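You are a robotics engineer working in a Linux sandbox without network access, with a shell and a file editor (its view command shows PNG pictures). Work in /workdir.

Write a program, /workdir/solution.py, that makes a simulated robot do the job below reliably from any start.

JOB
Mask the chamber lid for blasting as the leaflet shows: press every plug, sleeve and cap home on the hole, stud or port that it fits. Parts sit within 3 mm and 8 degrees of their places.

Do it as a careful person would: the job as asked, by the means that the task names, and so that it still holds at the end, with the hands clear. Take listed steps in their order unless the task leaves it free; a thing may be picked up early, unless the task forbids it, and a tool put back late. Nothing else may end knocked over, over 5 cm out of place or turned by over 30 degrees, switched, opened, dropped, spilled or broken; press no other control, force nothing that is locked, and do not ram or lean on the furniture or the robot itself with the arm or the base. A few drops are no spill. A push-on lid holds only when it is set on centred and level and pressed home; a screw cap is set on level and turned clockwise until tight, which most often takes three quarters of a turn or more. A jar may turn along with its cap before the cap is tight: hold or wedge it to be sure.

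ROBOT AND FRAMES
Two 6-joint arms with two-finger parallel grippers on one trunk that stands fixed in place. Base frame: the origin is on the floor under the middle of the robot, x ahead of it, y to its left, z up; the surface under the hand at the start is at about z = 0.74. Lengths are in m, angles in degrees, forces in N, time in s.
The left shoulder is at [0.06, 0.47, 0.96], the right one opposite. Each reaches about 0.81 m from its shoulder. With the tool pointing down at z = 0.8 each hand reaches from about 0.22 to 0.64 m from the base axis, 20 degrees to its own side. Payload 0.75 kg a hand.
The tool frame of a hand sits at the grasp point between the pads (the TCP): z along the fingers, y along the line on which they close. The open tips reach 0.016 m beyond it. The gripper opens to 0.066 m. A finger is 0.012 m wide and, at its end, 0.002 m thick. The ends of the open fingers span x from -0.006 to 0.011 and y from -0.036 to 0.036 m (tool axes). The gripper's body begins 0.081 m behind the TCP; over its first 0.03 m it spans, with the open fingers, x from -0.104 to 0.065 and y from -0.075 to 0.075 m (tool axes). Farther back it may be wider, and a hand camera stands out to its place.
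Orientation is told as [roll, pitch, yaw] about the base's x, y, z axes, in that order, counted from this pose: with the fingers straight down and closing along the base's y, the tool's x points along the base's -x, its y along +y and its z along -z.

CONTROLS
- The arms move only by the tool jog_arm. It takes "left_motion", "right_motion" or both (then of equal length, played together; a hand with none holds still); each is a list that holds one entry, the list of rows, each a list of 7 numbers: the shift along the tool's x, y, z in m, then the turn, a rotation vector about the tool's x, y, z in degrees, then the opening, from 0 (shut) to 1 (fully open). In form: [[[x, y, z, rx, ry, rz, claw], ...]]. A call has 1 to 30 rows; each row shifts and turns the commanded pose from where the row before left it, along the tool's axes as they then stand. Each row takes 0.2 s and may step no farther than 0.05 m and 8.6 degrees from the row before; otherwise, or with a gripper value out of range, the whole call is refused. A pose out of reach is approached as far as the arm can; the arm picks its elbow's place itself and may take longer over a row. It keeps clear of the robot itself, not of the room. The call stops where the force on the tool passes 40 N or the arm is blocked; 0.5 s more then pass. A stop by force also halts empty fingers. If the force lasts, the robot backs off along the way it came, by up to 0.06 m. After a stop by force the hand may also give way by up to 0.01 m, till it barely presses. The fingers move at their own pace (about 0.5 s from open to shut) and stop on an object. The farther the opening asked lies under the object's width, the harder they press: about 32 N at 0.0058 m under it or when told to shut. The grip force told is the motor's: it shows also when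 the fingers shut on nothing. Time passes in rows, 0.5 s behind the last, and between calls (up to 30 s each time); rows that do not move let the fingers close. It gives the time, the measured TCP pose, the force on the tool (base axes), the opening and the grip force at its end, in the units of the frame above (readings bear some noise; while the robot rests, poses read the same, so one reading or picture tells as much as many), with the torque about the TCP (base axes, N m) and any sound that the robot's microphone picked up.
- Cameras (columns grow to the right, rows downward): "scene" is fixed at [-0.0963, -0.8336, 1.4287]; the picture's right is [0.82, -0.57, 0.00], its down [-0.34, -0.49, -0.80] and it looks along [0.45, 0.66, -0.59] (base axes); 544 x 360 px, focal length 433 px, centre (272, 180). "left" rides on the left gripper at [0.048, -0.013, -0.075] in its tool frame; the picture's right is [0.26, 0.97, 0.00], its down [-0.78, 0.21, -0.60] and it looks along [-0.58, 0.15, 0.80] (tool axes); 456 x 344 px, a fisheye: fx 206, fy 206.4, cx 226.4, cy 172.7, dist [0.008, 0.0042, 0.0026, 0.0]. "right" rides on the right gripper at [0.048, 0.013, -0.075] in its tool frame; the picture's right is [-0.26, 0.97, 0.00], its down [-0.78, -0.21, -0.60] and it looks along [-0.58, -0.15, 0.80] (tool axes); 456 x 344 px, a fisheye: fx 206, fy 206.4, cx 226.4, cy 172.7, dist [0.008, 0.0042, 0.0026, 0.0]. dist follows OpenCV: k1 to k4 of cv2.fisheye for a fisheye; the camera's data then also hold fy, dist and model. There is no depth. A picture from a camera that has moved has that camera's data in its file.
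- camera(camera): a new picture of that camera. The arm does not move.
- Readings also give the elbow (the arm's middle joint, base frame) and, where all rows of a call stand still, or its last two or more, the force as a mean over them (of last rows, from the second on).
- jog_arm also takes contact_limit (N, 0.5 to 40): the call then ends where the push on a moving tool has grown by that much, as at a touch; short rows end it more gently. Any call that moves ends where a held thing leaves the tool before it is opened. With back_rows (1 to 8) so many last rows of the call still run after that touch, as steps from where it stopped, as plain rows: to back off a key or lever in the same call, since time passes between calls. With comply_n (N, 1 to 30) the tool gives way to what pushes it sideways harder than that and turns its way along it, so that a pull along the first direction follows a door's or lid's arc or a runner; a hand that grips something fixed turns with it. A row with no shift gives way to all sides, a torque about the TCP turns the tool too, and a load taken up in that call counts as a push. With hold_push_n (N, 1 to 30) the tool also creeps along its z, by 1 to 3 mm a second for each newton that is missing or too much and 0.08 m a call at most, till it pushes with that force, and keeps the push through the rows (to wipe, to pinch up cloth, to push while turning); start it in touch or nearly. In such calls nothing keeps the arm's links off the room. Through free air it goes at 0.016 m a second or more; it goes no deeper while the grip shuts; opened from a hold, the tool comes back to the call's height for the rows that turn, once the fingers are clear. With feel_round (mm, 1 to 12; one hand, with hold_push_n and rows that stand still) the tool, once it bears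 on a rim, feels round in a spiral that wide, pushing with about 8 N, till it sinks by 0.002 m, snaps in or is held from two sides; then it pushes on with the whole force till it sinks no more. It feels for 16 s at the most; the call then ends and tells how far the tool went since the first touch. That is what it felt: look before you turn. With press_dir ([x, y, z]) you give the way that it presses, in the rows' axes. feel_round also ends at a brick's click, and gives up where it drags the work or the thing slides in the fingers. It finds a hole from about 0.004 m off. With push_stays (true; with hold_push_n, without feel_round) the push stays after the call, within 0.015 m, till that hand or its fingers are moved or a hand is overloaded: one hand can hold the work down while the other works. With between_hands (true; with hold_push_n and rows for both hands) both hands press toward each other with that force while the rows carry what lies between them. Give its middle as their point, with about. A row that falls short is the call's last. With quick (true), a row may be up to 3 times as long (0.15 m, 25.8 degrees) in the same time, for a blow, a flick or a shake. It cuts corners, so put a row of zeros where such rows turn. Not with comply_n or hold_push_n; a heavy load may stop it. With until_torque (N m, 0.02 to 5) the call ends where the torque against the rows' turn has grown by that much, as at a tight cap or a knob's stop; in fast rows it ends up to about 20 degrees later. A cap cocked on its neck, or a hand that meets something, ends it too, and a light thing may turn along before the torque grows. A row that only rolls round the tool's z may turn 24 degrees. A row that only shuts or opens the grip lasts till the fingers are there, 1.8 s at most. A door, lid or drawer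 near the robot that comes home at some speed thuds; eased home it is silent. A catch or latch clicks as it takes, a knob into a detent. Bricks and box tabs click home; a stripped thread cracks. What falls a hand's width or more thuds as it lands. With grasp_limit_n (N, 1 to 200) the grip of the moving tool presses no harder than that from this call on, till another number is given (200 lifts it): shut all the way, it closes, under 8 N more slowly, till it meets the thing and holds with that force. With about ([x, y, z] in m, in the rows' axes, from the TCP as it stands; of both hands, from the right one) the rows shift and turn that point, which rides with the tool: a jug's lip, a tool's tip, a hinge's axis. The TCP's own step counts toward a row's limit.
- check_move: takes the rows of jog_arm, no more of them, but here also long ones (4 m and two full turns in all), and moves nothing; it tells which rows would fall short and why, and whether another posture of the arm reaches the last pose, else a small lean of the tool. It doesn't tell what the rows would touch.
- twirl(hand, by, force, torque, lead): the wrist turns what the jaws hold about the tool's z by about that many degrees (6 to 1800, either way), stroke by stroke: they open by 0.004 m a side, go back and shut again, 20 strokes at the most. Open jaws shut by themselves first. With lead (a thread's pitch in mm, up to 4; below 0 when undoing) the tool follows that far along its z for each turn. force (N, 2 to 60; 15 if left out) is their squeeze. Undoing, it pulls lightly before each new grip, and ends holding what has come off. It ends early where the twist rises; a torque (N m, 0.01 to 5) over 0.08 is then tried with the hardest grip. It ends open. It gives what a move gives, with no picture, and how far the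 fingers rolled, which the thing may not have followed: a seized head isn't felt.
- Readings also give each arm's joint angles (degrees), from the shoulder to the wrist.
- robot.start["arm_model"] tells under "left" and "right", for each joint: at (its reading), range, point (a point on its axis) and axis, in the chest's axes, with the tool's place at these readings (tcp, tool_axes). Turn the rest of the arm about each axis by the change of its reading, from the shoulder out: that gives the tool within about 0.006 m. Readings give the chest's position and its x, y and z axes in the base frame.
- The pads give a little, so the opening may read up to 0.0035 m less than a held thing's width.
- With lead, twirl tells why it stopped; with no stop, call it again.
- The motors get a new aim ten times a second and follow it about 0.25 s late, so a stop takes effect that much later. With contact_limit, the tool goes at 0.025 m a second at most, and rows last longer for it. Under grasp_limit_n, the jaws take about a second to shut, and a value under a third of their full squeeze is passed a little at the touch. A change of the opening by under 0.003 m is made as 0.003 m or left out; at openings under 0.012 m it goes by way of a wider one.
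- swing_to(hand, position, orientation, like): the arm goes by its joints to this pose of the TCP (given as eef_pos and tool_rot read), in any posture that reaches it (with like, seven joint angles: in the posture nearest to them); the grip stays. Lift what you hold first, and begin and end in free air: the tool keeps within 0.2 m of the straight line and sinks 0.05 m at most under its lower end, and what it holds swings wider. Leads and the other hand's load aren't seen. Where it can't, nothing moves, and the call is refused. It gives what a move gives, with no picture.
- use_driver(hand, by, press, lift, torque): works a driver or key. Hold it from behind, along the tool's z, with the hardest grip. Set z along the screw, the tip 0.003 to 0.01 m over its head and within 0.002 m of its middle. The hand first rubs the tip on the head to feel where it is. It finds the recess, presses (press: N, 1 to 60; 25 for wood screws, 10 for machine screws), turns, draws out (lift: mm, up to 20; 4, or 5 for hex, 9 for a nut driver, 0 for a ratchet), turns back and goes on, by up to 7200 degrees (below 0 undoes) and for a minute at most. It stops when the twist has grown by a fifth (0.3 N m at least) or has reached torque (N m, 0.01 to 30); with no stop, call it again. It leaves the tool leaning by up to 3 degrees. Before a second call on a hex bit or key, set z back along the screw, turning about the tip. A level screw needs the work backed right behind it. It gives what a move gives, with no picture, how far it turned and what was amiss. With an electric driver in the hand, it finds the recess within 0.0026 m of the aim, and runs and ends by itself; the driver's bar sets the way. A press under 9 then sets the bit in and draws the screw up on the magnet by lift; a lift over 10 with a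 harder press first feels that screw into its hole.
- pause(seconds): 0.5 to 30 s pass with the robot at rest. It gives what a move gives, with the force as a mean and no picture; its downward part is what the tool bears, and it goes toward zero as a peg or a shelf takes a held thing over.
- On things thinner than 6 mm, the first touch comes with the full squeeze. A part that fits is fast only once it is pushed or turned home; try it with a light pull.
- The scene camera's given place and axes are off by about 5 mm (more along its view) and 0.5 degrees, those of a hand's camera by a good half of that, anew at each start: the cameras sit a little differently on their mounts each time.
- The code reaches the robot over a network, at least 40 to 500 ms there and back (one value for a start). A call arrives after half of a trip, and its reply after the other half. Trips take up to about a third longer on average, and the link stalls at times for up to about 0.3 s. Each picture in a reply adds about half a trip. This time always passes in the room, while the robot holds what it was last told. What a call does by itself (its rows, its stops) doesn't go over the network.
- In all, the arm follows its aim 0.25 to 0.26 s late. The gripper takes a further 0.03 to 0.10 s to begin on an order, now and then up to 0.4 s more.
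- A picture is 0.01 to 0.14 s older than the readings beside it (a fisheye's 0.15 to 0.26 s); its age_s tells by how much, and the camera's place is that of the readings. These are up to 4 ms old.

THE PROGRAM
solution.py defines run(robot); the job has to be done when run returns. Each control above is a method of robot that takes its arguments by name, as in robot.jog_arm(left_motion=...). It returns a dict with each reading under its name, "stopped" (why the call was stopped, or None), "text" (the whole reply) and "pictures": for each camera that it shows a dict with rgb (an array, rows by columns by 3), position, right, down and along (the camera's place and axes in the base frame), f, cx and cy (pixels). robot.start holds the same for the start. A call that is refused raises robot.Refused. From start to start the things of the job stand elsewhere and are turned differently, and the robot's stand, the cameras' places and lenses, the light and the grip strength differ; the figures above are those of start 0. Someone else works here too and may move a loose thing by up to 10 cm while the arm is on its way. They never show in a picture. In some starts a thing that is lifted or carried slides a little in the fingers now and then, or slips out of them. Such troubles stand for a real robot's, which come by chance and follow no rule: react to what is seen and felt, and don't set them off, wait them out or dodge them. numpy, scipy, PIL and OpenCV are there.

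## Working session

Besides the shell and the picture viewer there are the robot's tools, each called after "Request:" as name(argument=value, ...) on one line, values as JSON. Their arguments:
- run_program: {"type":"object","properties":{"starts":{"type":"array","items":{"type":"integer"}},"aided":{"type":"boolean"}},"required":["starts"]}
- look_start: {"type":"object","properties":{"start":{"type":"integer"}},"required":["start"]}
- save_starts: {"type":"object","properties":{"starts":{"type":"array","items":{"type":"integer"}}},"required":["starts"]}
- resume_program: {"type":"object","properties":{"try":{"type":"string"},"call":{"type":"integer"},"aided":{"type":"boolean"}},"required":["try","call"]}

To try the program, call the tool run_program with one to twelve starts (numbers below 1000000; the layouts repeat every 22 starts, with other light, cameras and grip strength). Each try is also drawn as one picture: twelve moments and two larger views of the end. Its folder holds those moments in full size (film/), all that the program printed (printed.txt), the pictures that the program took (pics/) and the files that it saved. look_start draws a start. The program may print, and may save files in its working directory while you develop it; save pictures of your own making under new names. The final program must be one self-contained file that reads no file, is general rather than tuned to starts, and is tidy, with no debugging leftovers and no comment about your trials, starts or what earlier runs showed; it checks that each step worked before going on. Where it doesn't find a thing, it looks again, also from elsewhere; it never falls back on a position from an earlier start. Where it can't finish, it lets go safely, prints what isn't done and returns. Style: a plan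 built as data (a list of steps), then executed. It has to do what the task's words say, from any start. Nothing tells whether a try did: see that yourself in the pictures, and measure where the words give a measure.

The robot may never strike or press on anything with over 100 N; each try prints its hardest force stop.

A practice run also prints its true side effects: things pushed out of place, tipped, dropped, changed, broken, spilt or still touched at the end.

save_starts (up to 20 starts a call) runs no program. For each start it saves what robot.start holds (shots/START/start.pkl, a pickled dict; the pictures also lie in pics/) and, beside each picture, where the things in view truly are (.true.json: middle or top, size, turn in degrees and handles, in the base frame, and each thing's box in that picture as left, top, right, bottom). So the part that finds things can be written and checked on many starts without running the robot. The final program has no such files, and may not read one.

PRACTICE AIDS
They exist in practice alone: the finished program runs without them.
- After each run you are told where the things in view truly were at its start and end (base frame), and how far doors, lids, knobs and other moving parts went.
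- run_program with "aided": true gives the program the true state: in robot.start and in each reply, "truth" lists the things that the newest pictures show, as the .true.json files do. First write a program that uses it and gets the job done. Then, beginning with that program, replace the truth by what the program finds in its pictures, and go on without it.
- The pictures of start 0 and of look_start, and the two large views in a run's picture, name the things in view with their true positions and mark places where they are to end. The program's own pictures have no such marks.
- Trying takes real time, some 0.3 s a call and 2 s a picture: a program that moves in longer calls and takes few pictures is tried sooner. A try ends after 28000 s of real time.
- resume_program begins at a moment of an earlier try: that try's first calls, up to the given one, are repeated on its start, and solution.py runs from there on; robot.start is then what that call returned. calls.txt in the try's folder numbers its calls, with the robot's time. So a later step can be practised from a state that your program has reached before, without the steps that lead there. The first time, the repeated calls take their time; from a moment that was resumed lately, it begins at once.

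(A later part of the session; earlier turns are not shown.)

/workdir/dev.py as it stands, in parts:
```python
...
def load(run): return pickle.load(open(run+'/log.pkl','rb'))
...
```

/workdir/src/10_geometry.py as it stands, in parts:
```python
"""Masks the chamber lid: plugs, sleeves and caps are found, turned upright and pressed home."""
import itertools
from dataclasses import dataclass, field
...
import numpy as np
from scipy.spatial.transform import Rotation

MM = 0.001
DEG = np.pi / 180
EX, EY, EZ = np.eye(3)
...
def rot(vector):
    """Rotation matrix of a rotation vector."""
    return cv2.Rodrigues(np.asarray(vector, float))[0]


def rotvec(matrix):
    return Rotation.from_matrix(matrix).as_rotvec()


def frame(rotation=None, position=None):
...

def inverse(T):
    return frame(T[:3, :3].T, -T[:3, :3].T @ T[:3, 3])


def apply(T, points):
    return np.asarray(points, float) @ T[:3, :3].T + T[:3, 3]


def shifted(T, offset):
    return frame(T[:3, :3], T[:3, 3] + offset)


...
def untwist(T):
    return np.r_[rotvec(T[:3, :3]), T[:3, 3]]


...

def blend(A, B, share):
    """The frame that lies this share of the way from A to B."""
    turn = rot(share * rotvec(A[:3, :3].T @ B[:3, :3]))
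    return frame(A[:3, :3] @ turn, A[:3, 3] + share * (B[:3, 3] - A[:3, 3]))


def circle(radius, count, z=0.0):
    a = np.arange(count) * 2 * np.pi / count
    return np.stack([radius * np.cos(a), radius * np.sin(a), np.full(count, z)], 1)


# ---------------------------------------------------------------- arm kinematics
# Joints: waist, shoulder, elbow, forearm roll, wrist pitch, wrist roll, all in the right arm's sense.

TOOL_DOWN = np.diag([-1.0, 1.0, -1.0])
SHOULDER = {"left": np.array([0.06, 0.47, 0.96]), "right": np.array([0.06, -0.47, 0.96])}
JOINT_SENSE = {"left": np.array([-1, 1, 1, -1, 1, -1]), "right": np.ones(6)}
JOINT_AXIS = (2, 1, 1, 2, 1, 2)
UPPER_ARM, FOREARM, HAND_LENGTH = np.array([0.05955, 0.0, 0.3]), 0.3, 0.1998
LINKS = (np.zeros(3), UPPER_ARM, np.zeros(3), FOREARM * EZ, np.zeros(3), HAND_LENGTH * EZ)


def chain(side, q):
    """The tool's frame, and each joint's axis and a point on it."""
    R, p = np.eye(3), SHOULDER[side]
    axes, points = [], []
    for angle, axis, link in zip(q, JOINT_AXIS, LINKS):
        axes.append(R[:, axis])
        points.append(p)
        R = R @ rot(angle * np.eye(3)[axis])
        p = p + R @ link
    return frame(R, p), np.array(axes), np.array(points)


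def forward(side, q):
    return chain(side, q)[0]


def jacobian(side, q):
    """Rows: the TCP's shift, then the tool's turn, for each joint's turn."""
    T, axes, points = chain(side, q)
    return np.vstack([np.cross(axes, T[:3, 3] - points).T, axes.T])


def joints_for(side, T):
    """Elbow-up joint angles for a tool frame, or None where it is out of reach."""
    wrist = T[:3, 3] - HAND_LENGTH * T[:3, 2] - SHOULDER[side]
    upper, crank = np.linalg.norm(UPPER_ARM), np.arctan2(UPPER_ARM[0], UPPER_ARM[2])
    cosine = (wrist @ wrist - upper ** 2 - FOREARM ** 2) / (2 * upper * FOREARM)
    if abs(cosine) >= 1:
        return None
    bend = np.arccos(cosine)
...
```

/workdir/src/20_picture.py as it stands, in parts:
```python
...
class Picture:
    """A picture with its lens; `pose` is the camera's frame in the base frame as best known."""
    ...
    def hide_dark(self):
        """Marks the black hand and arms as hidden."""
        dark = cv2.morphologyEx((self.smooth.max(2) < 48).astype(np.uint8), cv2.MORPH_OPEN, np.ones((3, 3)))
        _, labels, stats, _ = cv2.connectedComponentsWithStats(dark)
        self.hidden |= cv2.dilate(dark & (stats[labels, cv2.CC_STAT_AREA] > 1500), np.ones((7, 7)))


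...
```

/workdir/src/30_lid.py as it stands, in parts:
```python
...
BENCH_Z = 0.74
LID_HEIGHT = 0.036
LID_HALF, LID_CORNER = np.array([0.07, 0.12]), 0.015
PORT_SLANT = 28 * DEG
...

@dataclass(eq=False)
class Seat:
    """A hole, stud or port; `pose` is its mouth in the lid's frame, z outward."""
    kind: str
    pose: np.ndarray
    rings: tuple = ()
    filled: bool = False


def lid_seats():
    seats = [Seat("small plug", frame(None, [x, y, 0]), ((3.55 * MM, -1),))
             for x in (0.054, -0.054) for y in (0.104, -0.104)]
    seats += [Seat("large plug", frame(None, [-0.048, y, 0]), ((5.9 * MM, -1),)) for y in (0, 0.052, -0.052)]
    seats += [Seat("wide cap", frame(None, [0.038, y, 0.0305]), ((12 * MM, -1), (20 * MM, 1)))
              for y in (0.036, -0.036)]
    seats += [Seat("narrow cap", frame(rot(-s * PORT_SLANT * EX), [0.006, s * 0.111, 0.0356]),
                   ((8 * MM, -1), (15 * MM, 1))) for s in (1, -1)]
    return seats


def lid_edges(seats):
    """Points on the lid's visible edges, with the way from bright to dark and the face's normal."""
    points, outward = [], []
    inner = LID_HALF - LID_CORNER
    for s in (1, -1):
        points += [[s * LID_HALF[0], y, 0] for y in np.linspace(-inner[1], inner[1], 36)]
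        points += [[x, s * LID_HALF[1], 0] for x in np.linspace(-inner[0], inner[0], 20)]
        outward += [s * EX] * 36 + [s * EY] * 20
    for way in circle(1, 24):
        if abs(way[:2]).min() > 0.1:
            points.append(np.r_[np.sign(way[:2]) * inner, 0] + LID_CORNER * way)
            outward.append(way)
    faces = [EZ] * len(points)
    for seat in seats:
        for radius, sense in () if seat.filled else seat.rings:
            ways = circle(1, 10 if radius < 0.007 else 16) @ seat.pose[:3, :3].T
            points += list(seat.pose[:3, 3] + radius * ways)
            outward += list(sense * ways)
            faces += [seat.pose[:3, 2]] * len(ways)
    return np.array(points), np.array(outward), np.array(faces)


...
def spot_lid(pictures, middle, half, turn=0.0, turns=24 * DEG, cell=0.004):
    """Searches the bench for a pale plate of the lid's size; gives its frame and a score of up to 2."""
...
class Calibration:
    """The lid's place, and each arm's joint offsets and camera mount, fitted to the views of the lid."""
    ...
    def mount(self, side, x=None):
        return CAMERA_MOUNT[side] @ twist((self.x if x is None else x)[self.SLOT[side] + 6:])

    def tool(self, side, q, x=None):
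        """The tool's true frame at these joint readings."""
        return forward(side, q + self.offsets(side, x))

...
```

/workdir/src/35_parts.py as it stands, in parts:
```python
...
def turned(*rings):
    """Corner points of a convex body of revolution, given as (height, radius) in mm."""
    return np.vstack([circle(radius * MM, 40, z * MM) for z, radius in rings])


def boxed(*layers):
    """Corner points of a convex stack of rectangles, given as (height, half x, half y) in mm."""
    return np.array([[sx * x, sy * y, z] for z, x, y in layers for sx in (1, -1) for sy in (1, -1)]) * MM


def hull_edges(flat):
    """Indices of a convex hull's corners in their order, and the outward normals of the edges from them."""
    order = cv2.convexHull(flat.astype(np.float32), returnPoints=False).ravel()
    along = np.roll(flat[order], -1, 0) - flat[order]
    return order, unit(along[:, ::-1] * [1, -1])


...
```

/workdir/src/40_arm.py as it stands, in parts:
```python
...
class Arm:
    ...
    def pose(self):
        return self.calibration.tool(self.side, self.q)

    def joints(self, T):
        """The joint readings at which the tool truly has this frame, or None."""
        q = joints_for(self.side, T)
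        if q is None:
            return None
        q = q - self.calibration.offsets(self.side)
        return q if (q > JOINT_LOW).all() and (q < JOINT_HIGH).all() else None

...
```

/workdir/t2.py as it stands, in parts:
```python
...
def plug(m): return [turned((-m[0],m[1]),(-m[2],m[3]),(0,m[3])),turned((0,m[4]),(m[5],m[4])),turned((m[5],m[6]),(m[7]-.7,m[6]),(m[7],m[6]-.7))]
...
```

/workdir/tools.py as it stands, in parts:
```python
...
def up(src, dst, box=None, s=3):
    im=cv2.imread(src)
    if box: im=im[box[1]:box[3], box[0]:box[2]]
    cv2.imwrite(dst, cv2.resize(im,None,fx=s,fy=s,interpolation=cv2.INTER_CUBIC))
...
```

View /workdir/tmp/a.png

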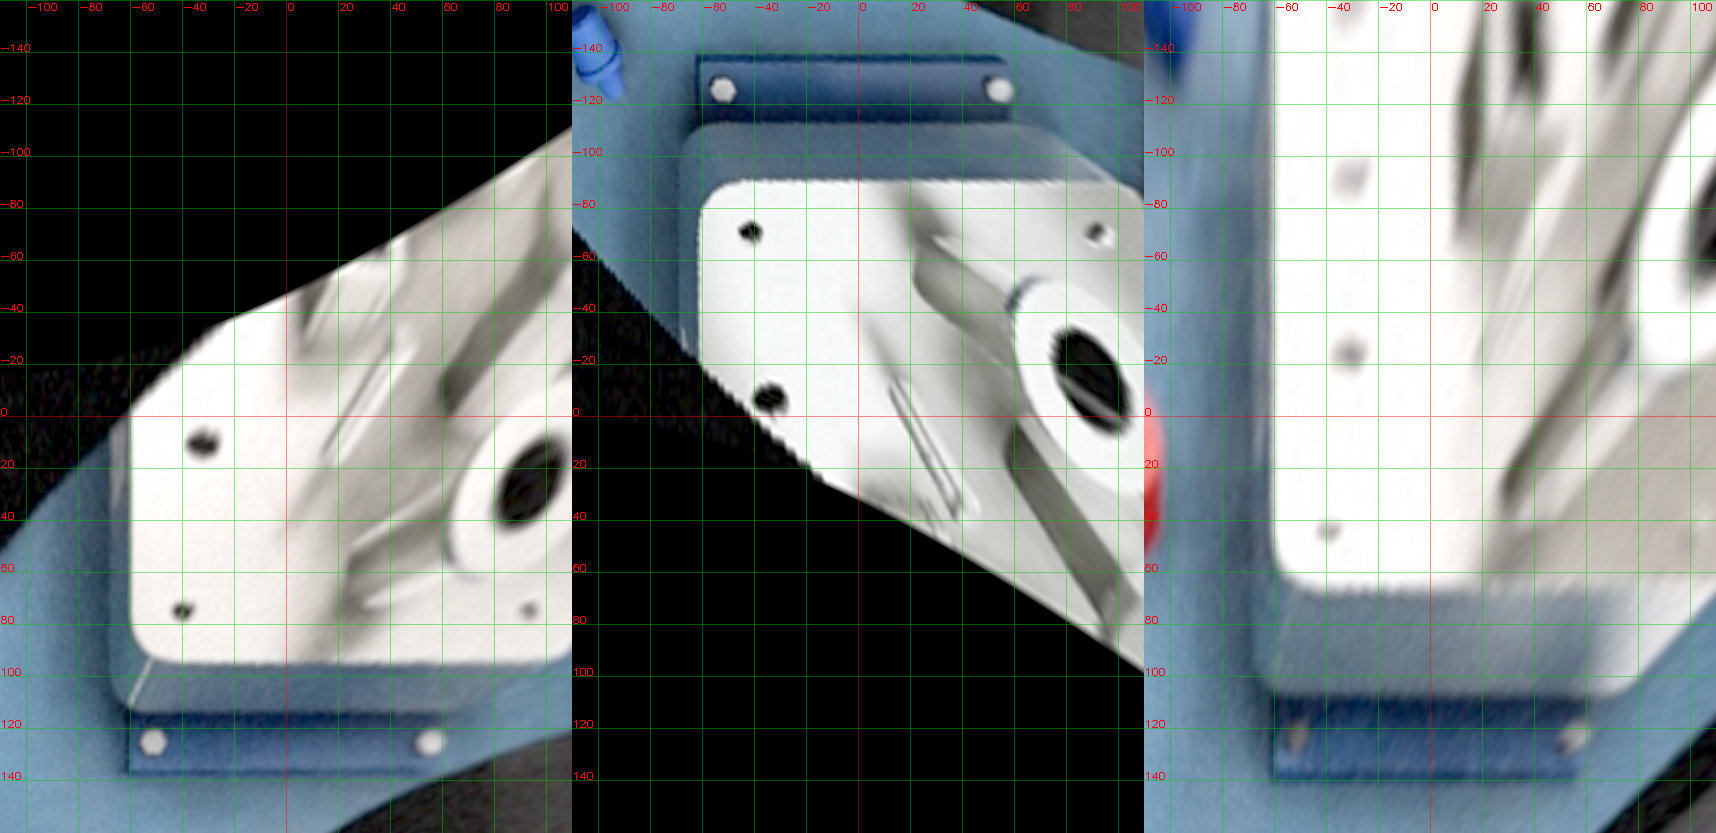

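```bash
cd /workdir
python - <<'E'
s=open('src/10_geometry.py').read()
head=s[:s.index("# ---------------------------------------------------------------- arm kinematics")]
head=head.replace('''def inverse(T):
    return frame(T[:3, :3].T, -T[:3, :3].T @ T[:3, 3])
''','''def spun(axis, angles):
    """Frames turned about an axis, one for each angle."""
    cross = np.zeros((4, 4))
    cross[:3, :3] = np.cross(np.eye(3), axis)
    angles = np.asarray(angles, float)[..., None, None]
    return np.eye(4) + np.sin(angles) * cross + (1 - np.cos(angles)) * (cross @ cross)


def inverse(T):
    return np.linalg.inv(T)
''').replace('''    return frame(T[:3, :3], T[:3, 3] + offset)
''','''    moved = np.array(T)
    moved[..., :3, 3] += offset
    return moved
''')
a=head.index('def blend'); b=head.index('def circle'); head=head[:a]+head[b:]
tail='''# ---------------------------------------------------------------- arm kinematics
# Joints: waist, shoulder, elbow, forearm roll, wrist pitch, wrist roll, all in the right arm's sense.

SIDES = ("left", "right")
TOOL_DOWN = frame(np.diag([-1.0, 1.0, -1.0]))
SHOULDER = {"left": np.array([0.06, 0.47, 0.96]), "right": np.array([0.06, -0.47, 0.96])}
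JOINT_SENSE = {"left": np.array([-1, 1, 1, -1, 1, -1]), "right": np.ones(6)}
JOINT_AXES = np.array([EZ, EY, EY, EZ, EY, EZ])
UPPER_ARM, FOREARM, HAND_LENGTH = np.array([0.05955, 0.0, 0.3]), 0.3, 0.1998
LINKS = [frame(None, link) for link in (0, UPPER_ARM, 0, FOREARM * EZ, 0, HAND_LENGTH * EZ)]


def chain(side, q):
    """The frame at the end of each link, from the shoulder to the tool."""
    frames = [frame(None, SHOULDER[side])]
    for k, (axis, link) in enumerate(zip(JOINT_AXES, LINKS)):
        frames.append(frames[-1] @ spun(axis, q[..., k]) @ link)
    return frames


def forward(side, q):
    return chain(side, q)[-1]


def jacobian(side, q, point=(0, 0, 0)):
    """Rows: the shift of a point given in the tool's frame, then the tool's turn, for each joint's turn."""
    frames = np.array(chain(side, q))
    axes = np.einsum("kij,kj->ki", frames[:-1, :3, :3], JOINT_AXES)
    return np.vstack([np.cross(axes, apply(frames[-1], point) - frames[:-1, :3, 3]).T, axes.T])


def joints_for(side, T):
    """Elbow-up joint angles for tool frames; NaN where one is out of reach."""
    x, y, z = np.moveaxis(T[..., :3, 3] - HAND_LENGTH * T[..., :3, 2] - SHOULDER[side], -1, 0)
    upper, crank = np.linalg.norm(UPPER_ARM), np.arctan2(UPPER_ARM[0], UPPER_ARM[2])
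    cosine = (x * x + y * y + z * z - upper ** 2 - FOREARM ** 2) / (2 * upper * FOREARM)
    bend = np.arccos(np.where(abs(cosine) < 1, cosine, np.nan))
    waist = np.arctan2(y, x)
    lift = np.arctan2(np.hypot(x, y), z) - np.arctan2(FOREARM * np.sin(bend), upper + FOREARM * cosine)
    M = spun(EY, -lift - bend) @ spun(EZ, -waist) @ T
    return np.stack([waist, lift - crank, bend + crank, np.arctan2(M[..., 1, 2], M[..., 0, 2]),
                     np.arccos(np.clip(M[..., 2, 2], -1, 1)), np.arctan2(M[..., 2, 1], -M[..., 2, 0])], -1)


def gravity_torque(side, q):
    """Roughly what each joint carries of the arm's own weight (N m)."""
    frames = np.array(chain(side, q))
    axes, points = np.einsum("kij,kj->ki", frames[:-1, :3, :3], JOINT_AXES), frames[:, :3, 3]
    masses = ((0.4 * points[1] + 0.6 * points[2], 0.8, 2), ((points[2] + points[4]) / 2, 0.7, 3),
              (apply(frames[-1], -0.11 * EZ), 0.9, 6))
    torque = np.zeros(6)
    for centre, mass, carriers in masses:
        moments = np.cross(centre - points[:carriers], -9.8 * mass * EZ)
        torque[:carriers] += (axes[:carriers] * moments).sum(1)
    return torque
'''
open('src/10_geometry.py','w').write(head+tail)

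s=open('src/35_parts.py').read()
a=s.index('def hull_edges')
s=s[:a]+'''def plug(tip, stem, flange, head):
    return [turned((-11, tip), (-6, stem), (0, stem)), turned((0, flange), (2.8, flange)),
            turned((2.8, head), (18.2, head), (18.9, head - 0.7))]


def cup(radius, height):
    return [turned((0, radius), (height - 0.7, radius), (height, radius - 0.7))]


@dataclass(eq=False)
class Kind:
    """A kind of part. The pads take its last piece at the height `hold`.

    `rests` are the turns (degrees about x and y) in which it can lie. It meets its seat `entry` above home
    and finds its way in from `play` to the side.
    """
    name: str
    colour: str
    pieces: list
    hold: float
    rests: tuple
    entry: float
    play: float
    round: bool = True

    def __post_init__(self):
        self.points = np.vstack(self.pieces)
        self.middle = (self.points.min(0) + self.points.max(0)) / 2
        self.half = self.points.max(0) - self.middle

    def resting(self, rest, yaw, place):
        """The part's frame as it lies in this way with its middle over a place on a level top."""
        T = spun(EZ, yaw) @ spun(EX, rest[0] * DEG) @ spun(EY, rest[1] * DEG)
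        return shifted(T, place - np.r_[apply(T, self.middle)[:2], apply(T, self.points)[:, 2].min()])


SMALL_PLUG = Kind("small plug", "green", plug(1.75, 3.0, 7.45, 6.05), 11 * MM, ((0, 95.5), (0, 180)), 11 * MM, 1.8 * MM)
LARGE_PLUG = Kind("large plug", "blue", plug(3.8, 5.1, 9.5, 8.05), 11 * MM, ((0, 95.5), (0, 180)), 11 * MM, 2.0 * MM)
SLEEVE = Kind("sleeve", "white", cup(7.05, 26), 17 * MM, ((0, 90), (0, 0)), 22 * MM, 2.2 * MM)
SLOT_PLUG = Kind("slot plug", "orange", [boxed((-9.2, 4.9, 16.9), (-7, 5.6, 18), (0, 5.6, 18)),
                                         boxed((0, 9.6, 21.8), (2.8, 9.6, 21.8)),
                                         boxed((2.8, 5.2, 12.9), (16.7, 5.2, 12.9))],
                 10.5 * MM, ((0, 106), (0, 59), (0, 0), (0, 180), (65, 0), (123, 0)), 9 * MM, 1.5 * MM, round=False)
WIDE_CAP = Kind("wide cap", "red", cup(23.5, 14), 7 * MM, ((0, 0), (0, 90)), 10 * MM, 2.0 * MM)
NARROW_CAP = Kind("narrow cap", "yellow", cup(18.5, 14), 7 * MM, ((0, 0), (0, 90)), 10 * MM, 2.0 * MM)
KINDS = (SMALL_PLUG, LARGE_PLUG, SLEEVE, SLOT_PLUG, WIDE_CAP, NARROW_CAP)


'''+s[a:]
open('src/25_parts.py','w').write(s)
import os; os.remove('src/35_parts.py')

s=open('src/30_lid.py').read()
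a=s.index('@dataclass'); b=s.index('def lid_edges')
s=s[:a]+'''@dataclass(eq=False)
class Seat:
    """A hole, stud or port. `mouth` (z outward) is given in the lid's frame; a part is home `sink` below it.

    `rings` are the circles that show on it: their radius, and 1 where the bright side is inside.
    """
    name: str
    kind: Kind
    mouth: np.ndarray
    rings: tuple = ()
    sink: float = 0.0
    filled: bool = False

    def __post_init__(self):
        self.home = self.mouth @ frame(None, -self.sink * EZ)


def lid_seats():
    hands = (("left", 1), ("right", -1))
    seats = [Seat(f"{row} {hand} corner hole", SMALL_PLUG, frame(None, [x, s * 0.104, 0]), ((3.55 * MM, -1),))
             for row, x in (("rear", 0.054), ("front", -0.054)) for hand, s in hands]
    seats += [Seat(f"{hand} front hole", LARGE_PLUG, frame(None, [-0.048, s * 0.052, 0]), ((5.9 * MM, -1),))
              for hand, s in (("middle", 0), *hands)]
    seats += [Seat(f"{hand} stud", SLEEVE, frame(None, [-0.008, s * 0.056, 0.022]), sink=0.022) for hand, s in hands]
    seats += [Seat("slot", SLOT_PLUG, frame(None, [-0.008, 0, 0.012]))]
    seats += [Seat(f"{hand} upright port", WIDE_CAP, frame(None, [0.038, s * 0.036, 0.0305]),
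                   ((12 * MM, -1), (20 * MM, 1)), WIDE_CAP.entry) for hand, s in hands]
    seats += [Seat(f"{hand} slanted port", NARROW_CAP, frame(rot(-s * PORT_SLANT * EX), [0.006, s * 0.111, 0.0356]),
                   ((8 * MM, -1), (15 * MM, 1)), NARROW_CAP.entry) for hand, s in hands]
    return seats


'''+s[b:].replace('seat.pose','seat.mouth')
open('src/30_lid.py','w').write(s)
E
cat > src/38_space.py <<'E'


# ---------------------------------------------------------------- room for the hand

PAD_MIDDLE, FINGER_TIP = 3.7 * MM, 15.7 * MM
FINGER = np.array([[15.7, -1.3, 8.7, 0, 2], [0, -6.3, 12, 1.2, 9], [-20, -14, 18.5, 2.7, 18],
                   [-48, -27, 28, 5, 27], [-72, -23, 23, 6, 31]]) * MM
HAND_BLOCKS = np.array([[[-72, -27, 27, -77, 0], [-100, -40, 27, -77, 0]],
                        [[-72, -27, 27, 0, 77], [-100, -40, 27, 0, 77]],
                        [[-71, 38, 63, -26, 26], [-93, 27, 63, -26, 26]],
                        [[-96, -107, -97, -25, 25], [-117, -114, -55, -25, 25]],
                        [[-117, -114, -40, -25, 25], [-136, -85, -40, -25, 25]],
                        [[-100, -40, 22, -26, 26], [-160, -40, 22, -26, 26]],
                        [[-160, -28, 28, -28, 28], [-230, -28, 28, -28, 28]]]) * MM
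FOREARM_BLOCKS = np.array([[[z, -28, 28, -28, 28], [z - 70, -28, 28, -28, 28]] for z in (0, -70, -140)]) * MM


def skin(block):
    """Points on the surface of a block that is given by its two ends, each as (z, x from, x to, y from, y to)."""
    steps = np.linspace(0, 1, 5)
    grid = np.array([p for p in itertools.product(steps, repeat=3) if 0 in p or 1 in p])
    z, x0, x1, y0, y1 = (block[0] + grid[:, 2:] * (block[1] - block[0])).T
    return np.stack([x0 + grid[:, 0] * (x1 - x0), y0 + grid[:, 1] * (y1 - y0), z], 1)


def finger_skins(opening):
    return np.array([(skin(FINGER[k:k + 2]) + opening / 2 * EY) * [1, sense, 1]
                     for k in range(len(FINGER) - 1) for sense in (1, -1)])


BODY_SKINS, FOREARM_SKINS = (np.array([skin(block) for block in blocks]) for blocks in (HAND_BLOCKS, FOREARM_BLOCKS))
HAND_MARGINS = np.r_[np.repeat([0.5, 1.5, 2.5, 3], 2), [4] * len(HAND_BLOCKS)] * MM


def box_distance(points, half, corner):
    """Signed distance to boxes whose upright edges are rounded by `corner`."""
    over = abs(points) - half
    x, y, z = over[..., 0] + corner, over[..., 1] + corner, over[..., 2]
    flat = np.hypot(np.maximum(x, 0), np.maximum(y, 0)) + np.minimum(np.maximum(x, y), 0) - corner
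    return np.hypot(np.maximum(flat, 0), np.maximum(z, 0)) + np.minimum(np.maximum(flat, z), 0)


def post(T, half_x, half_y, low, high, corner=0.0):
    """A solid along the z axis of T: its frame, half size and corner radius."""
    return T @ frame(None, (low + high) / 2 * EZ), np.array([half_x, half_y, (high - low) / 2]), corner


def pillar(T, radius, low, high):
    return post(T, radius, radius, low, high, radius)


def piece_solids(kind, T):
    return [post(T, *piece.max(0)[:2], piece[:, 2].min(), piece[:, 2].max(), piece[:, 0].max() * kind.round)
            for piece in kind.pieces]


def lid_solids(lid, seats):
    solids = [post(lid, *LID_HALF, -LID_HEIGHT, 0, LID_CORNER), post(lid, 0.062, 0.138, -LID_HEIGHT, -0.026)]
    for seat in seats:
        mouth = lid @ seat.mouth
        if seat.kind is SLEEVE:
            solids.append(pillar(mouth, 0.004, -seat.sink, 0))
        elif seat.kind is SLOT_PLUG:
            solids.append(post(mouth, 0.01, 0.022, -0.012, 0))
        elif seat.sink:
            solids.append(pillar(mouth, seat.rings[-1][0], -0.045, 0))
        if seat.filled:
            solids += piece_solids(seat.kind, lid @ seat.home)
    return solids


class Space:
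    """Solids that the arm keeps clear of."""

    def __init__(self, solids):
        poses, self.half, self.corner = (np.array(column) for column in zip(*solids))
        self.back = inverse(poses)

    def distance(self, points):
        """From each point to the nearest solid."""
        local = np.einsum("sij,...j->...si", self.back[:, :3, :3], points) + self.back[:, :3, 3]
        return box_distance(local, self.half, self.corner).min(-1)

    def gap(self, frames, skins, margins, enough):
        """For each frame, the least room beyond their margins that the skins have, up to `enough`."""
        least = np.full(len(frames), enough)
        if not len(frames):
            return least
        middles = skins.mean(1)
        reach = np.linalg.norm(skins - middles[:, None], axis=2).max(1) + margins + enough
        centres = middles @ frames[:, :3, :3].swapaxes(1, 2) + frames[:, None, :3, 3]
        low, high = centres.min((0, 1)), centres.max((0, 1))
        near = box_distance(self.back[:, :3] @ np.r_[(low + high) / 2, 1], self.half, self.corner)
        for s in np.flatnonzero(near < np.linalg.norm(high - low) / 2 + reach.max()):
            f, k = np.nonzero(box_distance(apply(self.back[s], centres), self.half[s], self.corner[s]) < reach)
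            local = self.back[s] @ frames[f]
            points = skins[k] @ local[:, :3, :3].swapaxes(1, 2) + local[:, None, :3, 3]
            np.minimum.at(least, f, box_distance(points, self.half[s], self.corner[s]).min(1) - margins[k])
        return least

    def arm_gap(self, side, q, opening, enough, load=None):
        """The room round the forearm, the hand and its load (a skin) at each of these true joint angles."""
        frames = chain(side, q)
        skins, margins = np.vstack([finger_skins(opening), BODY_SKINS]), HAND_MARGINS
        if load is not None:
            skins, margins = np.vstack([skins, load[None]]), np.r_[margins, 0]
        return np.minimum(self.gap(frames[-1], skins, margins, enough),
                          self.gap(frames[4], FOREARM_SKINS, np.full(len(FOREARM_SKINS), 6 * MM), enough))
E
cat > src/50_planner.py <<'E'


# ---------------------------------------------------------------- choosing grips and regrasps

JAW_SLACK = 10 * MM
HOVER = 35 * MM
SNUG = 3 * MM
HOP_COST = 2.0


@dataclass(eq=False)
class Grips:
    """Ways to hold a part: the tool's frames in the part's, the widths between the pads, and the drawbacks."""
    frames: np.ndarray
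    widths: np.ndarray
    costs: np.ndarray


@functools.cache
def grips_for(kind):
    """Grips across the part's last piece that keep the pads off its flange, and end to end on long round parts."""
    found, half = [], kind.pieces[-1].max(0)
    flange = Space(piece_solids(kind, np.eye(4))[1:2]) if len(kind.pieces) > 1 else None

    def pads(depth):
        return TOOL_DOWN @ frame(None, [-PAD_MIDDLE, 0, depth - FINGER_TIP])

    for spin, width in ((0, 2 * half[1]), (90 * DEG, 2 * half[0]))[:1 if kind.round else 2]:
        for pitch, (depth, cost) in itertools.product(np.arange(-150, 151, 5) * DEG, ((5 * MM, 0), (2.5 * MM, 0.25))):
            G = shifted(spun(EZ, spin) @ spun(EY, pitch) @ pads(depth), kind.hold * EZ)
            if flange is None or flange.distance(apply(G, finger_skins(width)[:4])).min() > 0.4 * MM:
                found.append((G, width, cost + 0.25 * (pitch > 0) + 0.6 * (abs(pitch) > 60 * DEG and depth < 4 * MM)))
    if kind.round and kind.half[2] > kind.half[0]:
        for sense, (depth, cost) in itertools.product((1, -1), ((4 * MM, 2.5), (2 * MM, 3.5))):
            found.append((shifted(spun(EX, sense * 90 * DEG) @ pads(depth), kind.middle), 2 * kind.half[2], cost))
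    return Grips(*(np.array(column) for column in zip(*found)))


def strain(q):
    """How awkward these joint angles are: near the end of the reach, near a straight wrist or near a limit."""
    return ((np.maximum(80 * DEG - q[..., 2], 0) / (50 * DEG)) ** 2
            + (np.maximum(32 * DEG - q[..., 4], 0) / (16 * DEG)) ** 2
            + (np.maximum(abs(q[..., 3::2]) - 135 * DEG, 0) ** 2).sum(-1) / (25 * DEG) ** 2)


class Station:
    """A place where a part rests or is to rest, with all the frames of the part that will do as well."""

    def __init__(self, kind, pose, seat=None, cost=0.0, skews=(0,)):
        self.kind, self.pose, self.seat, self.cost = kind, pose, seat, cost
        self.up = pose[:3, 2] if seat else EZ
        turns = spun(EZ, np.arange(0, 360, 10 if kind.round else 180) * DEG)
        pivot = frame(None, apply(pose, kind.hold * EZ))
        self.frames = np.vstack([pivot @ spun(EZ, skew * DEG) @ inverse(pivot) @ pose @ turns for skew in skews])
        self.drawbacks = np.repeat([(skew / 16) ** 2 for skew in skews], len(turns))

    def holds(self, arm, space, grips, wanted=True):
        """For each wanted grip, the cost of the best way to have it here (or inf), and the part's frame then."""
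        tools = self.frames @ grips.frames[:, None]
        lean = np.arccos(np.clip(-tools[..., 2, 2], -1, 1))
        slope = np.arcsin(np.minimum(abs(tools[..., :3, 1] @ self.up), 1))
        g, f = np.nonzero((lean < 66 * DEG) & (slope < 23 * DEG) & np.reshape(wanted, (-1, 1)))
        q = arm.joints(tools[g, f])
        above = arm.joints(hover_over(tools[g, f], self.up))
        reached = abs(above - q).max(1) < 45 * DEG
        g, f, q = g[reached], f[reached], q[reached]
        gap = np.zeros(len(g))
        for width in np.unique(grips.widths):
            same = grips.widths[g] == width
            gap[same] = space.arm_gap(arm.side, q[same] + arm.offsets, width + JAW_SLACK, SNUG)
        costs = np.full(lean.shape, np.inf)
        costs[g, f] = np.where(gap > 0, (lean[g, f] / (55 * DEG)) ** 2 + (slope[g, f] / (14 * DEG)) ** 2 + strain(q)
                               + (1 - gap / SNUG) ** 2 + self.drawbacks[f], np.inf)
        return costs.min(1), self.frames[costs.argmin(1)]


def hover_over(tools, up):
    """Tool frames above these, and drawn back a little along the fingers."""
    return shifted(tools, HOVER * up - 0.01 * (tools[..., :3, 2] - (tools[..., :3, 2] @ up)[..., None] * up))


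@dataclass
class Hop:
    """One arm takes the part, in one grip, from `pose` to a station."""
    side: str
    grip: np.ndarray
    width: float
    pose: np.ndarray
    target: Station


def find_route(arms, space, start, goal, stops):
    """The cheapest chain of hops from one station to another by way of any of the stops, and its cost."""
    grips, stations = grips_for(start.kind), [start, goal, *stops]
    tables = [[station.holds(arms[side], space, grips) for side in SIDES] for station in stations]
    costs = np.array([[cost for cost, _ in table] for table in tables])
    both = (costs[:, None] + costs[None] + grips.costs).reshape(len(stations), len(stations), -1)
    hop_costs = both.min(2) + HOP_COST + [station.cost for station in stations]
    totals, before = dijkstra(hop_costs, indices=0, return_predecessors=True)
    route, at = [], 1
    while before[at] >= 0:
        side, g = np.unravel_index(both[before[at], at].argmin(), costs.shape[1:])
        route.insert(0, Hop(SIDES[side], grips.frames[g], grips.widths[g], tables[before[at]][side][1][g], stations[at]))
        at = before[at]
    return route, totals[1]
E
sed -i 's/^import itertools/import functools\nimport itertools/; s/^from scipy.spatial.transform import Rotation/from scipy.sparse.csgraph import dijkstra\nfrom scipy.spatial.transform import Rotation/' src/10_geometry.py
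cat > t6.py <<'E'
from dev import *
lay={}
for s in range(22):
    T={}
    for f in glob.glob(f'/workdir/shots/{s}/pics/*.true.json'):
        for t in json.load(open(f))['things']: T[(t['name'],tuple(t['centre']))]=t
    st=pickle.load(open(f'shots/{s}/start.pkl','rb')); pics=[Picture(d) for d in st['pictures'].values()]
    W,sc=spot_lid(pics[:],np.array([.5,0,0]),np.array([.25,.5])); lay[s]=(W,list(T.values()))
pickle.dump(lay,open('tmp/layouts.pkl','wb'))
print([t for t in lay[15][1] if 'slot' in t['name'] or 'leaf' in t['name']],lay[15][0][:3,3])
E
python t6.py; sed -i 's/^ims=\[\]/ims=[]/; s/.tilt.,round/"zyaw",round(np.arctan2(W[1,2],W[0,2])\/DEG),"tilt",round/' t2.py; python t2.py
```

```text
[{'name': 'slot plug', 'centre': [0.307, -0.338, 0.75], 'size': [0.044, 0.02, 0.026], 'yaw': 80.0, 'tilt': 96, 'foot_top_z': [0.738, 0.761], 'box': [14, 44, 37, 69]}, {'name': 'leaflet', 'centre': [0.648, -0.283, 0.873], 'size': [0.42, 0.193, 0.265], 'yaw': -90.0, 'tilt': 0, 'foot_top_z': [0.74, 1.005], 'box': [-11, 120, 88, 237]}] [0.438 0.024 0.776]
green [10.88  1.75  6.02  2.99  7.37  2.95  6.06 18.8 ] zyaw 154 tilt 95.5 low 0.74 mid [0.2756 0.1045 0.7474] res 0.14 D [0.19 0.15 0.17]
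blue [11.    3.8   5.91  5.09  9.51  2.75  8.06 18.95] zyaw -120 tilt 95.6 low 0.7403 mid [ 0.3474 -0.1333  0.7497] res 0.11 D [0.21 0.2  0.17]
sleeve [ 7.09 26.07] zyaw 82 tilt 89.5 low 0.7402 mid [0.2789 0.2945 0.7474] res 0.12 D [0.21 0.17 0.37]
slot [ 9.18  5.05 16.95  7.96  5.02 18.05  9.53 21.73  2.73  5.29 12.86 16.74] zyaw -27 tilt 105.8 low 0.7409 mid [ 0.2712 -0.3264  0.7498] res 0.13 D [0.27 0.2  0.21]
```

```bash
cd /workdir
cat > src/40_arm.py <<'E'


# ---------------------------------------------------------------- moving an arm

FULL_OPENING = 0.066
JOINT_STIFFNESS = np.array([43.0, 365.0, 345.0, 60.0, 170.0, 20.0])
JOINT_FRICTION = np.array([0.29, 0.14, 0.2, 0.1, 0.1, 0.3]) * DEG
LOAD_FRICTION = np.array([0.0, 0.51, 0.42, 0.2, 0.5, 0.0])
JOINT_LOW = np.array([-170, -98, 26, -165, 14, -168]) * DEG
JOINT_HIGH = np.array([170, 67, 165, 165, 121, 168]) * DEG
PARKED = np.array([0, -20, 110, 0, 90, 0]) * DEG
ROLL = np.eye(6)[5]
ROOMY = 16 * MM


class Arm:
    """One arm. Its joints lag behind their aims by sag and friction, which every move allows for."""

    def __init__(self, robot, side, calibration):
        self.robot, self.side, self.calibration = robot, side, calibration
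        self.claw = 1.0
        self.load = None
        self.learned = np.zeros((2, 6))
        self.note(robot.start)
        self.reset_aim()

    def note(self, reply):
        """Takes the joint angles from a reply, refined by its finer reading of the tool's pose."""
        side = self.side
        turn = Rotation.from_euler("xyz", reply[f"{side}_tool_rot"], degrees=True).as_matrix()
        read = frame(turn, reply[f"{side}_eef_pos"]) @ TOOL_DOWN
        q = np.array(reply[f"{side}_joint angles"])[[0, 1, 3, 4, 5, 6]] * DEG * JOINT_SENSE[side]
        T = forward(side, q)
        miss = np.r_[read[:3, 3] - T[:3, 3], rotvec(read[:3, :3] @ T[:3, :3].T)]
        spread = np.r_[[0.12 * MM] * 3, [0.05 * DEG] * 3]
        J = jacobian(side, q) / spread[:, None]
        self.q = q + np.linalg.solve(J.T @ J + np.eye(6) / (0.04 * DEG) ** 2, J.T @ (miss / spread))
        self.opening = reply[f"{side}_opening"]
        self.reply = reply

    @property
    def offsets(self):
        return self.calibration.offsets(self.side)

    @property
    def pose(self):
        return self.calibration.tool(self.side, self.q)

    def joints(self, T):
        """The joint readings at which the tool truly has these frames; NaN where it can't."""
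        q = joints_for(self.side, T) - self.offsets
        return np.where(((q > JOINT_LOW) & (q < JOINT_HIGH)).all(-1, keepdims=True), q, np.nan)

    def lag(self, q, ways):
        """Readings minus aims for joints that slide these ways (from -1 to 1)."""
        sag = gravity_torque(self.side, q) / JOINT_STIFFNESS
        learned = (self.learned[0] * (1 - ways) + self.learned[1] * (1 + ways)) / 2
        return sag - ways * (JOINT_FRICTION + LOAD_FRICTION * abs(sag)) + learned

    def reset_aim(self):
        """Gives the robot an absolute aim at the present place, so that the aim is known exactly."""
        self.aim = self.q - self.lag(self.q, np.zeros(6))
        T = forward(self.side, self.aim)
        like = np.insert(self.aim * JOINT_SENSE[self.side] / DEG, 2, 0.0)
        angles = Rotation.from_matrix((T @ TOOL_DOWN)[:3, :3]).as_euler("xyz", degrees=True)
        self.note(self.robot.swing_to(hand=self.side, position=T[:3, 3].tolist(), orientation=angles.tolist(),
                                      like=like.tolist()))

    def play(self, aims, still=0, **options):
        """Leads the aim through these joint angles in rows that the robot accepts; tells whether it got through."""
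        rows = []
        for aim in aims:
            count = 1
            while True:
                frames = forward(self.side, np.linspace(self.aim, aim, count + 1))
                steps = np.array([untwist(step) for step in inverse(frames[:-1]) @ frames[1:]])
                size = max(np.linalg.norm(steps[:, 3:], axis=1).max() / 0.045,
                           np.linalg.norm(steps[:, :3], axis=1).max() / (8.2 * DEG),
                           abs(aim - self.aim).max() / count / (12 * DEG))
                if size <= 1:
                    break
                count = int(count * size) + 1
            rows += [[*step[3:], *(step[:3] / DEG), self.claw] for step in steps]
            self.aim = aim
        rows += [[0] * 6 + [self.claw]] * still
        for first in range(0, len(rows), 30):
            part = [[float(value) for value in row] for row in rows[first:first + 30]]
            self.note(self.robot.jog_arm(**{f"{self.side}_motion": [part]}, **options))
            if self.reply["stopped"]:
                self.aim = self.q
                return False
        return True

    def follow(self, path, still=0, free=True):
        """Moves through these joint readings, first taking up the joints' slack; in free air it learns the lag."""
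        ways = [np.zeros(6)]
        for step in np.diff(np.vstack([self.q, path]), axis=0):
            ways.append(np.clip(ways[-1] + step / (0.15 * DEG), -1, 1))
        aims = [q - self.lag(q, way) for q, way in zip(path, ways[1:])]
        # The controller ignores tiny changes of its aim; a slight roll of the wrist makes it take them up.
        aims[-1:] = [aims[-1] + 1.2 * DEG * ROLL, aims[-1]]
        through = self.play([self.q - self.lag(self.q, 0.8 * ways[1]), *aims], still)
        if through and free:
            miss = np.clip(self.q - path[-1], -0.5 * DEG, 0.5 * DEG)
            self.learned += 0.45 * miss * [ways[-1] < -0.9, ways[-1] > 0.9]
            self.learned = np.clip(self.learned, -0.7 * DEG, 0.7 * DEG)
        return through

    def paths_to(self, goal):
        """Paths to these joint readings: straight or arched, then by the joints alone, then drawn in."""
        start, end = (self.calibration.tool(self.side, q)[:3, 3] for q in (self.q, goal))
        for style, heights in (("line", (0, 0.02, 0.04, 0.07, 0.1, 0.14)), ("joints", (0, 0.04, 0.08, 0.15)),
                               ("drawn in", (0.1, 0.2, 0.3))):
            for height in heights:
                count = int(max(abs(goal - self.q).max() / (8 * DEG), (np.linalg.norm(end - start) + 2 * height) / 0.03))
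                share = (1 - np.cos(np.linspace(0, np.pi, 2 * count + 5)))[1:, None] / 2
                arch = height * (4 * share * (1 - share)) ** 0.6
                path = self.q + share * (goal - self.q)
                if style == "line":
                    tools = self.calibration.tool(self.side, path)
                    tools[:, :3, 3] = start + share * (end - start) + arch * EZ
                    path = self.joints(tools)
                elif style == "joints":
                    path[:, 1:2] -= arch / 0.5
                else:
                    path[:, 1:3] += arch / 0.3 * (PARKED - path)[:, 1:3]
                if abs(np.diff(np.vstack([self.q, path]), axis=0)).max() < 20 * DEG:
                    yield path

    def room(self, space, q):
        return space.arm_gap(self.side, q + self.offsets, self.claw * FULL_OPENING, ROOMY, self.load)

    def go(self, goal, space, still=0):
        """Travels to these joint readings by the first path that leaves room enough."""
        ends = self.room(space, np.array([self.q, goal]))
        best = (-np.inf, None)
        for path in self.paths_to(goal):
            spare = self.room(space, path).min() - ends.min()
            best = max(best, (spare, path), key=lambda item: item[0])
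            if spare > -2 * MM:
                break
        if best[0] + ends.min() < min(ends.min() - 2 * MM, 3 * MM):
            return False
        return self.follow(best[1][1::2], still)

    def slide(self, T, free=True, still=0):
        """Moves the tool straight to a frame close by."""
        start = self.pose
        turn, shift = rotvec(start[:3, :3].T @ T[:3, :3]), T[:3, 3] - start[:3, 3]
        count = int(min(np.linalg.norm(shift) / (3 * MM), 5)) + 1
        shares = np.sin(np.linspace(0, np.pi / 2, count + 1))[1:]
        frames = np.array([shifted(start @ frame(rot(share * turn)), share * shift) for share in shares])
        path = joints_for(self.side, frames) - self.offsets
        return bool(abs(path - self.q).max() < 50 * DEG) and self.follow(path, still, free)

    def settle(self, T, point, tolerance, tries=6):
        """Nudges the tool, mostly by the wrist, till a point on it lies as it would at T, within `tolerance`.

        `tolerance` is a matrix that takes a miss to a length of 1 at the limit.
        """
        ease = np.array([0.3, 0.2, 0.3, 0.7, 0.7, 0.0]) ** 2
        for attempt in range(tries):
            miss = apply(T, point) - apply(self.pose, point)
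            if np.linalg.norm(tolerance @ miss) < 1 + 0.15 * attempt:
                return True
            if np.linalg.norm(miss) > 4 * MM:
                self.slide(T)
            else:
                J = tolerance @ jacobian(self.side, self.q + self.offsets, point)[:3] * DEG
                step = ease * (J.T @ np.linalg.solve((J * ease) @ J.T + 0.1 * np.eye(3), tolerance @ miss))
                self.follow([self.q + step * DEG])
        return np.linalg.norm(tolerance @ (apply(T, point) - apply(self.pose, point))) < 2.5

    def set_jaws(self, opening):
        self.claw = float(np.clip(opening / FULL_OPENING, 0, 1))
        self.play([], 3)

    def look(self):
        picture = Picture(self.robot.camera(camera=self.side)["pictures"][self.side])
        picture.pose = self.pose @ self.calibration.mount(self.side)
        picture.hide_dark()
        return picture
E
cat >> src/38_space.py <<'E'


LEAFLET_HALF, LEAFLET_LEAN = np.array([0.097, 0.21]), 26 * DEG
BAR_HEIGHT = 0.014
BARS_HALF = (np.array([0.016, 0.092]), np.array([0.017, 0.076]))
BENCH = post(np.eye(4), 2, 2, 0, BENCH_Z)


def leaflet_solids(foot):
    """The leaning card and what lies behind it; `foot` is the middle of its ground plan."""
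    face = foot @ frame(rot(LEAFLET_LEAN * EY), -LEAFLET_HALF[0] * EX)
    return [post(face @ frame(None, 0.09 * EX), 0.095, LEAFLET_HALF[1] + 0.008, 0, 0.305)]
E
cat > t7.py <<'E'
from dev import *
lay=pickle.load(open('tmp/layouts.pkl','rb'))
NAME={'small masking plug':SMALL_PLUG,'large masking plug':LARGE_PLUG,'stud sleeve':SLEEVE,'slot plug':SLOT_PLUG,'wide port cap':WIDE_CAP,'narrow port cap':NARROW_CAP}
class FA(Arm):
    def __init__(s,side,cal): s.side,s.calibration=side,cal
def spots(solids,lid,n):
    g=np.stack(np.meshgrid(np.arange(-.18,.2,.01),np.arange(-.45,.45,.01)),-1).reshape(-1,2); P=apply(lid,np.c_[g,np.full(len(g),-.03)])
    room=np.minimum(Space(solids).distance(P),.08); r=np.array([np.linalg.norm((P-SHOULDER[h])[:,:2],axis=1) for h in SIDES]); out=[]
    for k in range(n):
        for pen in (abs(r[0]-.42)*.15,abs(r[1]-.42)*.15,np.maximum(r.max(0)-.52,0)*.6):
            sc=room-pen-.03*np.linalg.norm(g,axis=1)
            for o in out: sc[np.linalg.norm((P-o)[:,:2],axis=1)<.06]=-1
            out.append(np.r_[P[sc.argmax(),:2],BENCH_Z])
    return out
def desc(h,arms):
    T=h.pose@h.grip; a=T[:3,2]; ln=np.arccos(-a[2])/DEG; beta=np.arctan2(-h.grip[0,2],-h.grip[2,2])/DEG
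    return '%s%s%d(l%d)>%s'%(h.side[0].upper(),'e' if h.width>.025 and h.target.kind in(SMALL_PLUG,LARGE_PLUG,SLEEVE) else 'b',round(beta),round(ln),'st' if not h.target.seat else 'S' if h.target.seat.kind is h.target.kind else 'hole')
for s in map(int,sys.argv[1:]):
    W,things=lay[s]; cal=Calibration(W); arms={h:FA(h,cal) for h in SIDES}; seats=lid_seats(); parts=[]; t0=time.time()
    for t in things:
        if t['name'] in NAME:
            k=NAME[t['name']]; parts.append((k,k.resting((0,t['tilt']),(t['yaw']-90*(k is SLOT_PLUG))*DEG,np.r_[t['centre'][:2],BENCH_Z])))
        if t['name']=='leaflet': leaf=frame(rot((t['yaw']+90)*DEG*EZ),np.r_[t['centre'][:2],BENCH_Z])
    fixed=leaflet_solids(leaf)+[post(W@frame(None,[-.106,y,-.036]),*h,0,BAR_HEIGHT) for y,h in zip((.275,-.265),BARS_HALF)]
    line=[]
    for seat in seats:
        k=seat.kind; best=None
        c=[p for p in parts if p[0] is k]
        if not c: continue
        p=min(c,key=lambda p:np.linalg.norm(p[1][:3,3]-(W@seat.home)[:3,3])); parts=[o for o in parts if o is not p]
        solids=fixed+lid_solids(W,seats)+[x for o in parts for x in piece_solids(*o)]; sp=Space(solids+[BENCH])
        start=Station(k,p[1],skews=(0,) if k in(WIDE_CAP,NARROW_CAP) else (0,-12,12,-24,24)); goal=Station(k,W@seat.home,seat)
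        stops=[Station(k,W@x.home,x) for x in seats if k is SMALL_PLUG and x.kind is LARGE_PLUG]
        r,c=find_route(arms,sp,start,goal,stops)
        if c>6:
            stops+=[Station(k,k.resting(rest,y*DEG,P)) for P in spots(solids,W,1) for rest in k.rests[:2 if k is SLOT_PLUG else 1] for y in range(0,360,30 if rest[1] else 360)]
            r,c=find_route(arms,sp,start,goal,stops)
        line.append('%s %.1f %s'%(k.colour[0],c,' '.join(desc(h,arms) for h in r))); seat.filled=True
    print(s,'%.0fs'%(time.time()-t0),' | '.join(line))
E
python t7.py 14 0
```

```text
14 9s g 4.5 Lb-55(l40)>S | g 6.4 Lb-55(l41)>hole Rb-15(l15)>S | g 4.2 Lb-60(l36)>S | g 4.2 Lb-60(l35)>S | b 5.0 Rb-60(l36)>S | b 3.8 Rb-55(l41)>S | b 3.8 Rb-55(l41)>S | w 3.9 Lb-55(l35)>S | w 3.9 Lb-55(l35)>S | o 5.1 Rb-65(l41)>S | r inf  | r 2.7 Rb-20(l20)>S | y 2.8 Lb-25(l25)>S | y 2.4 Rb-15(l15)>S
0 15s g 6.5 Lb-60(l35)>S | g 6.9 Lb-55(l41)>hole Rb0(l0)>S | g 4.2 Lb-60(l36)>S | b 3.7 Rb-50(l45)>S | b 5.8 Rb-95(l1)>st Rb-55(l40)>S | b 3.7 Rb-50(l45)>S | w 7.6 Rb-105(l15)>st Rb-55(l35)>S | w inf  | o inf  | r 3.8 Rb-35(l35)>S | r 2.3 Rb0(l0)>S | y 3.1 Rb-35(l35)>S | y 4.7 Lb-5(l5)>st Rb-15(l15)>S
```

```bash
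cd /workdir; python - <<'E'
s=open('t7.py').read()
s=s.replace("        line.append(","""        if c>11:
            m=apply(inverse(W)@p[1],k.middle); print('  HARD',s,k.name,seat.name,'%.1f'%c,'at',(m[:2]/MM).round(),'zyaw',round(np.arctan2(p[1][1,2],p[1][0,2])/DEG),'r',[round(float(np.linalg.norm((p[1][:3,3]-SHOULDER[h])[:2])),2) for h in SIDES],'start',[round(float(start.holds(arms[h],sp,grips_for(k))[0].min()),1) for h in SIDES],'goal',[round(float(goal.holds(arms[h],sp,grips_for(k))[0].min()),1) for h in SIDES],'near %.0f'%(Space(solids).distance(apply(p[1],k.points)).min()/MM),' '.join(desc(h,arms) for h in r))
        H.append(len(r)); line.append(""").replace("    line=[]","    line=[];H=[]").replace("' | '.join(line))","sum(H),H,' | '.join(line) if len(sys.argv)<4 else '')")
open('t7.py','w').write(s)
E
(OMP_NUM_THREADS=1 python t7.py 0 1 2 3 4 5 6 7 8 9 10 > tmp/p1.txt &  OMP_NUM_THREADS=1 python t7.py 11 12 13 14 15 16 17 18 19 20 21 > tmp/p2.txt; wait); cat tmp/p1.txt tmp/p2.txt
```

```text
  HARD 0 sleeve right stud inf at [-126.  355.] zyaw -11 r [0.35, 0.75] start [inf, inf] goal [2.1, 0.0] near -7 
  HARD 0 slot plug slot inf at [-113. -269.] zyaw 76 r [0.89, 0.25] start [inf, inf] goal [1.3, 0.0] near -7 
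0 14s 15 [1, 2, 1, 1, 2, 1, 2, 0, 0, 1, 1, 1, 2] 
1 8s 18 [2, 2, 1, 2, 1, 1, 1, 1, 1, 2, 1, 1, 1, 1] 
  HARD 2 slot plug slot inf at [-77. -83.] zyaw 12 r [0.66, 0.44] start [inf, inf] goal [0.4, 0.1] near -9 
2 8s 14 [1, 1, 1, 1, 1, 1, 2, 1, 1, 0, 1, 1, 1, 1] 
3 8s 18 [1, 1, 1, 2, 2, 1, 1, 1, 1, 2, 1, 2, 1, 1] 
  HARD 4 slot plug slot inf at [ -18. -228.] zyaw -20 r [0.59, 0.66] start [inf, inf] goal [0.0, inf] near 52 
4 13s 18 [2, 2, 1, 1, 2, 1, 1, 2, 2, 0, 1, 1, 1, 1] 
  HARD 5 slot plug slot inf at [   7. -181.] zyaw 77 r [0.9, 0.46] start [inf, inf] goal [inf, 0.0] near 27 
5 8s 16 [1, 1, 1, 2, 1, 2, 1, 1, 2, 0, 1, 1, 1, 1] 
6 7s 17 [1, 1, 1, 1, 2, 1, 1, 2, 1, 2, 1, 1, 1, 1] 
7 7s 19 [1, 2, 2, 1, 1, 1, 1, 1, 2, 2, 1, 1, 1, 2] 
  HARD 8 small plug rear left corner hole inf at [107.  99.] zyaw -58 r [0.67, 0.75] start [inf, inf] goal [0.4, 1.2] near 27 
  HARD 8 narrow cap right slanted port inf at [-118. -271.] zyaw 0 r [0.82, 0.33] start [inf, inf] goal [1.8, 0.0] near -1 
8 10s 13 [0, 1, 1, 1, 1, 1, 1, 2, 1, 1, 1, 1, 1, 0] 
  HARD 9 sleeve left stud inf at [-68. 112.] zyaw 4 r [0.44, 0.67] start [inf, inf] goal [0.0, 0.5] near -12 
  HARD 9 narrow cap right slanted port inf at [-123. -226.] zyaw 0 r [0.71, 0.36] start [inf, inf] goal [0.6, 0.0] near -1 
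9 18s 18 [1, 2, 2, 1, 1, 2, 2, 0, 2, 2, 1, 1, 1, 0] 
  HARD 10 large plug right front hole inf at [137.  49.] zyaw 116 r [0.73, 0.73] start [inf, inf] goal [0.6, 0.0] near 47 
10 8s 15 [1, 2, 1, 1, 1, 1, 0, 1, 1, 2, 1, 1, 1, 1] Traceback (most recent call last):
  File "/workdir/t7.py", line 24, in <module>
    fixed=leaflet_solids(leaf)+[post(W@frame(None,[-.106,y,-.036]),*h,0,BAR_HEIGHT) for y,h in zip((.275,-.265),BARS_HALF)]
                         ^^^^
NameError: name 'leaf' is not defined
```

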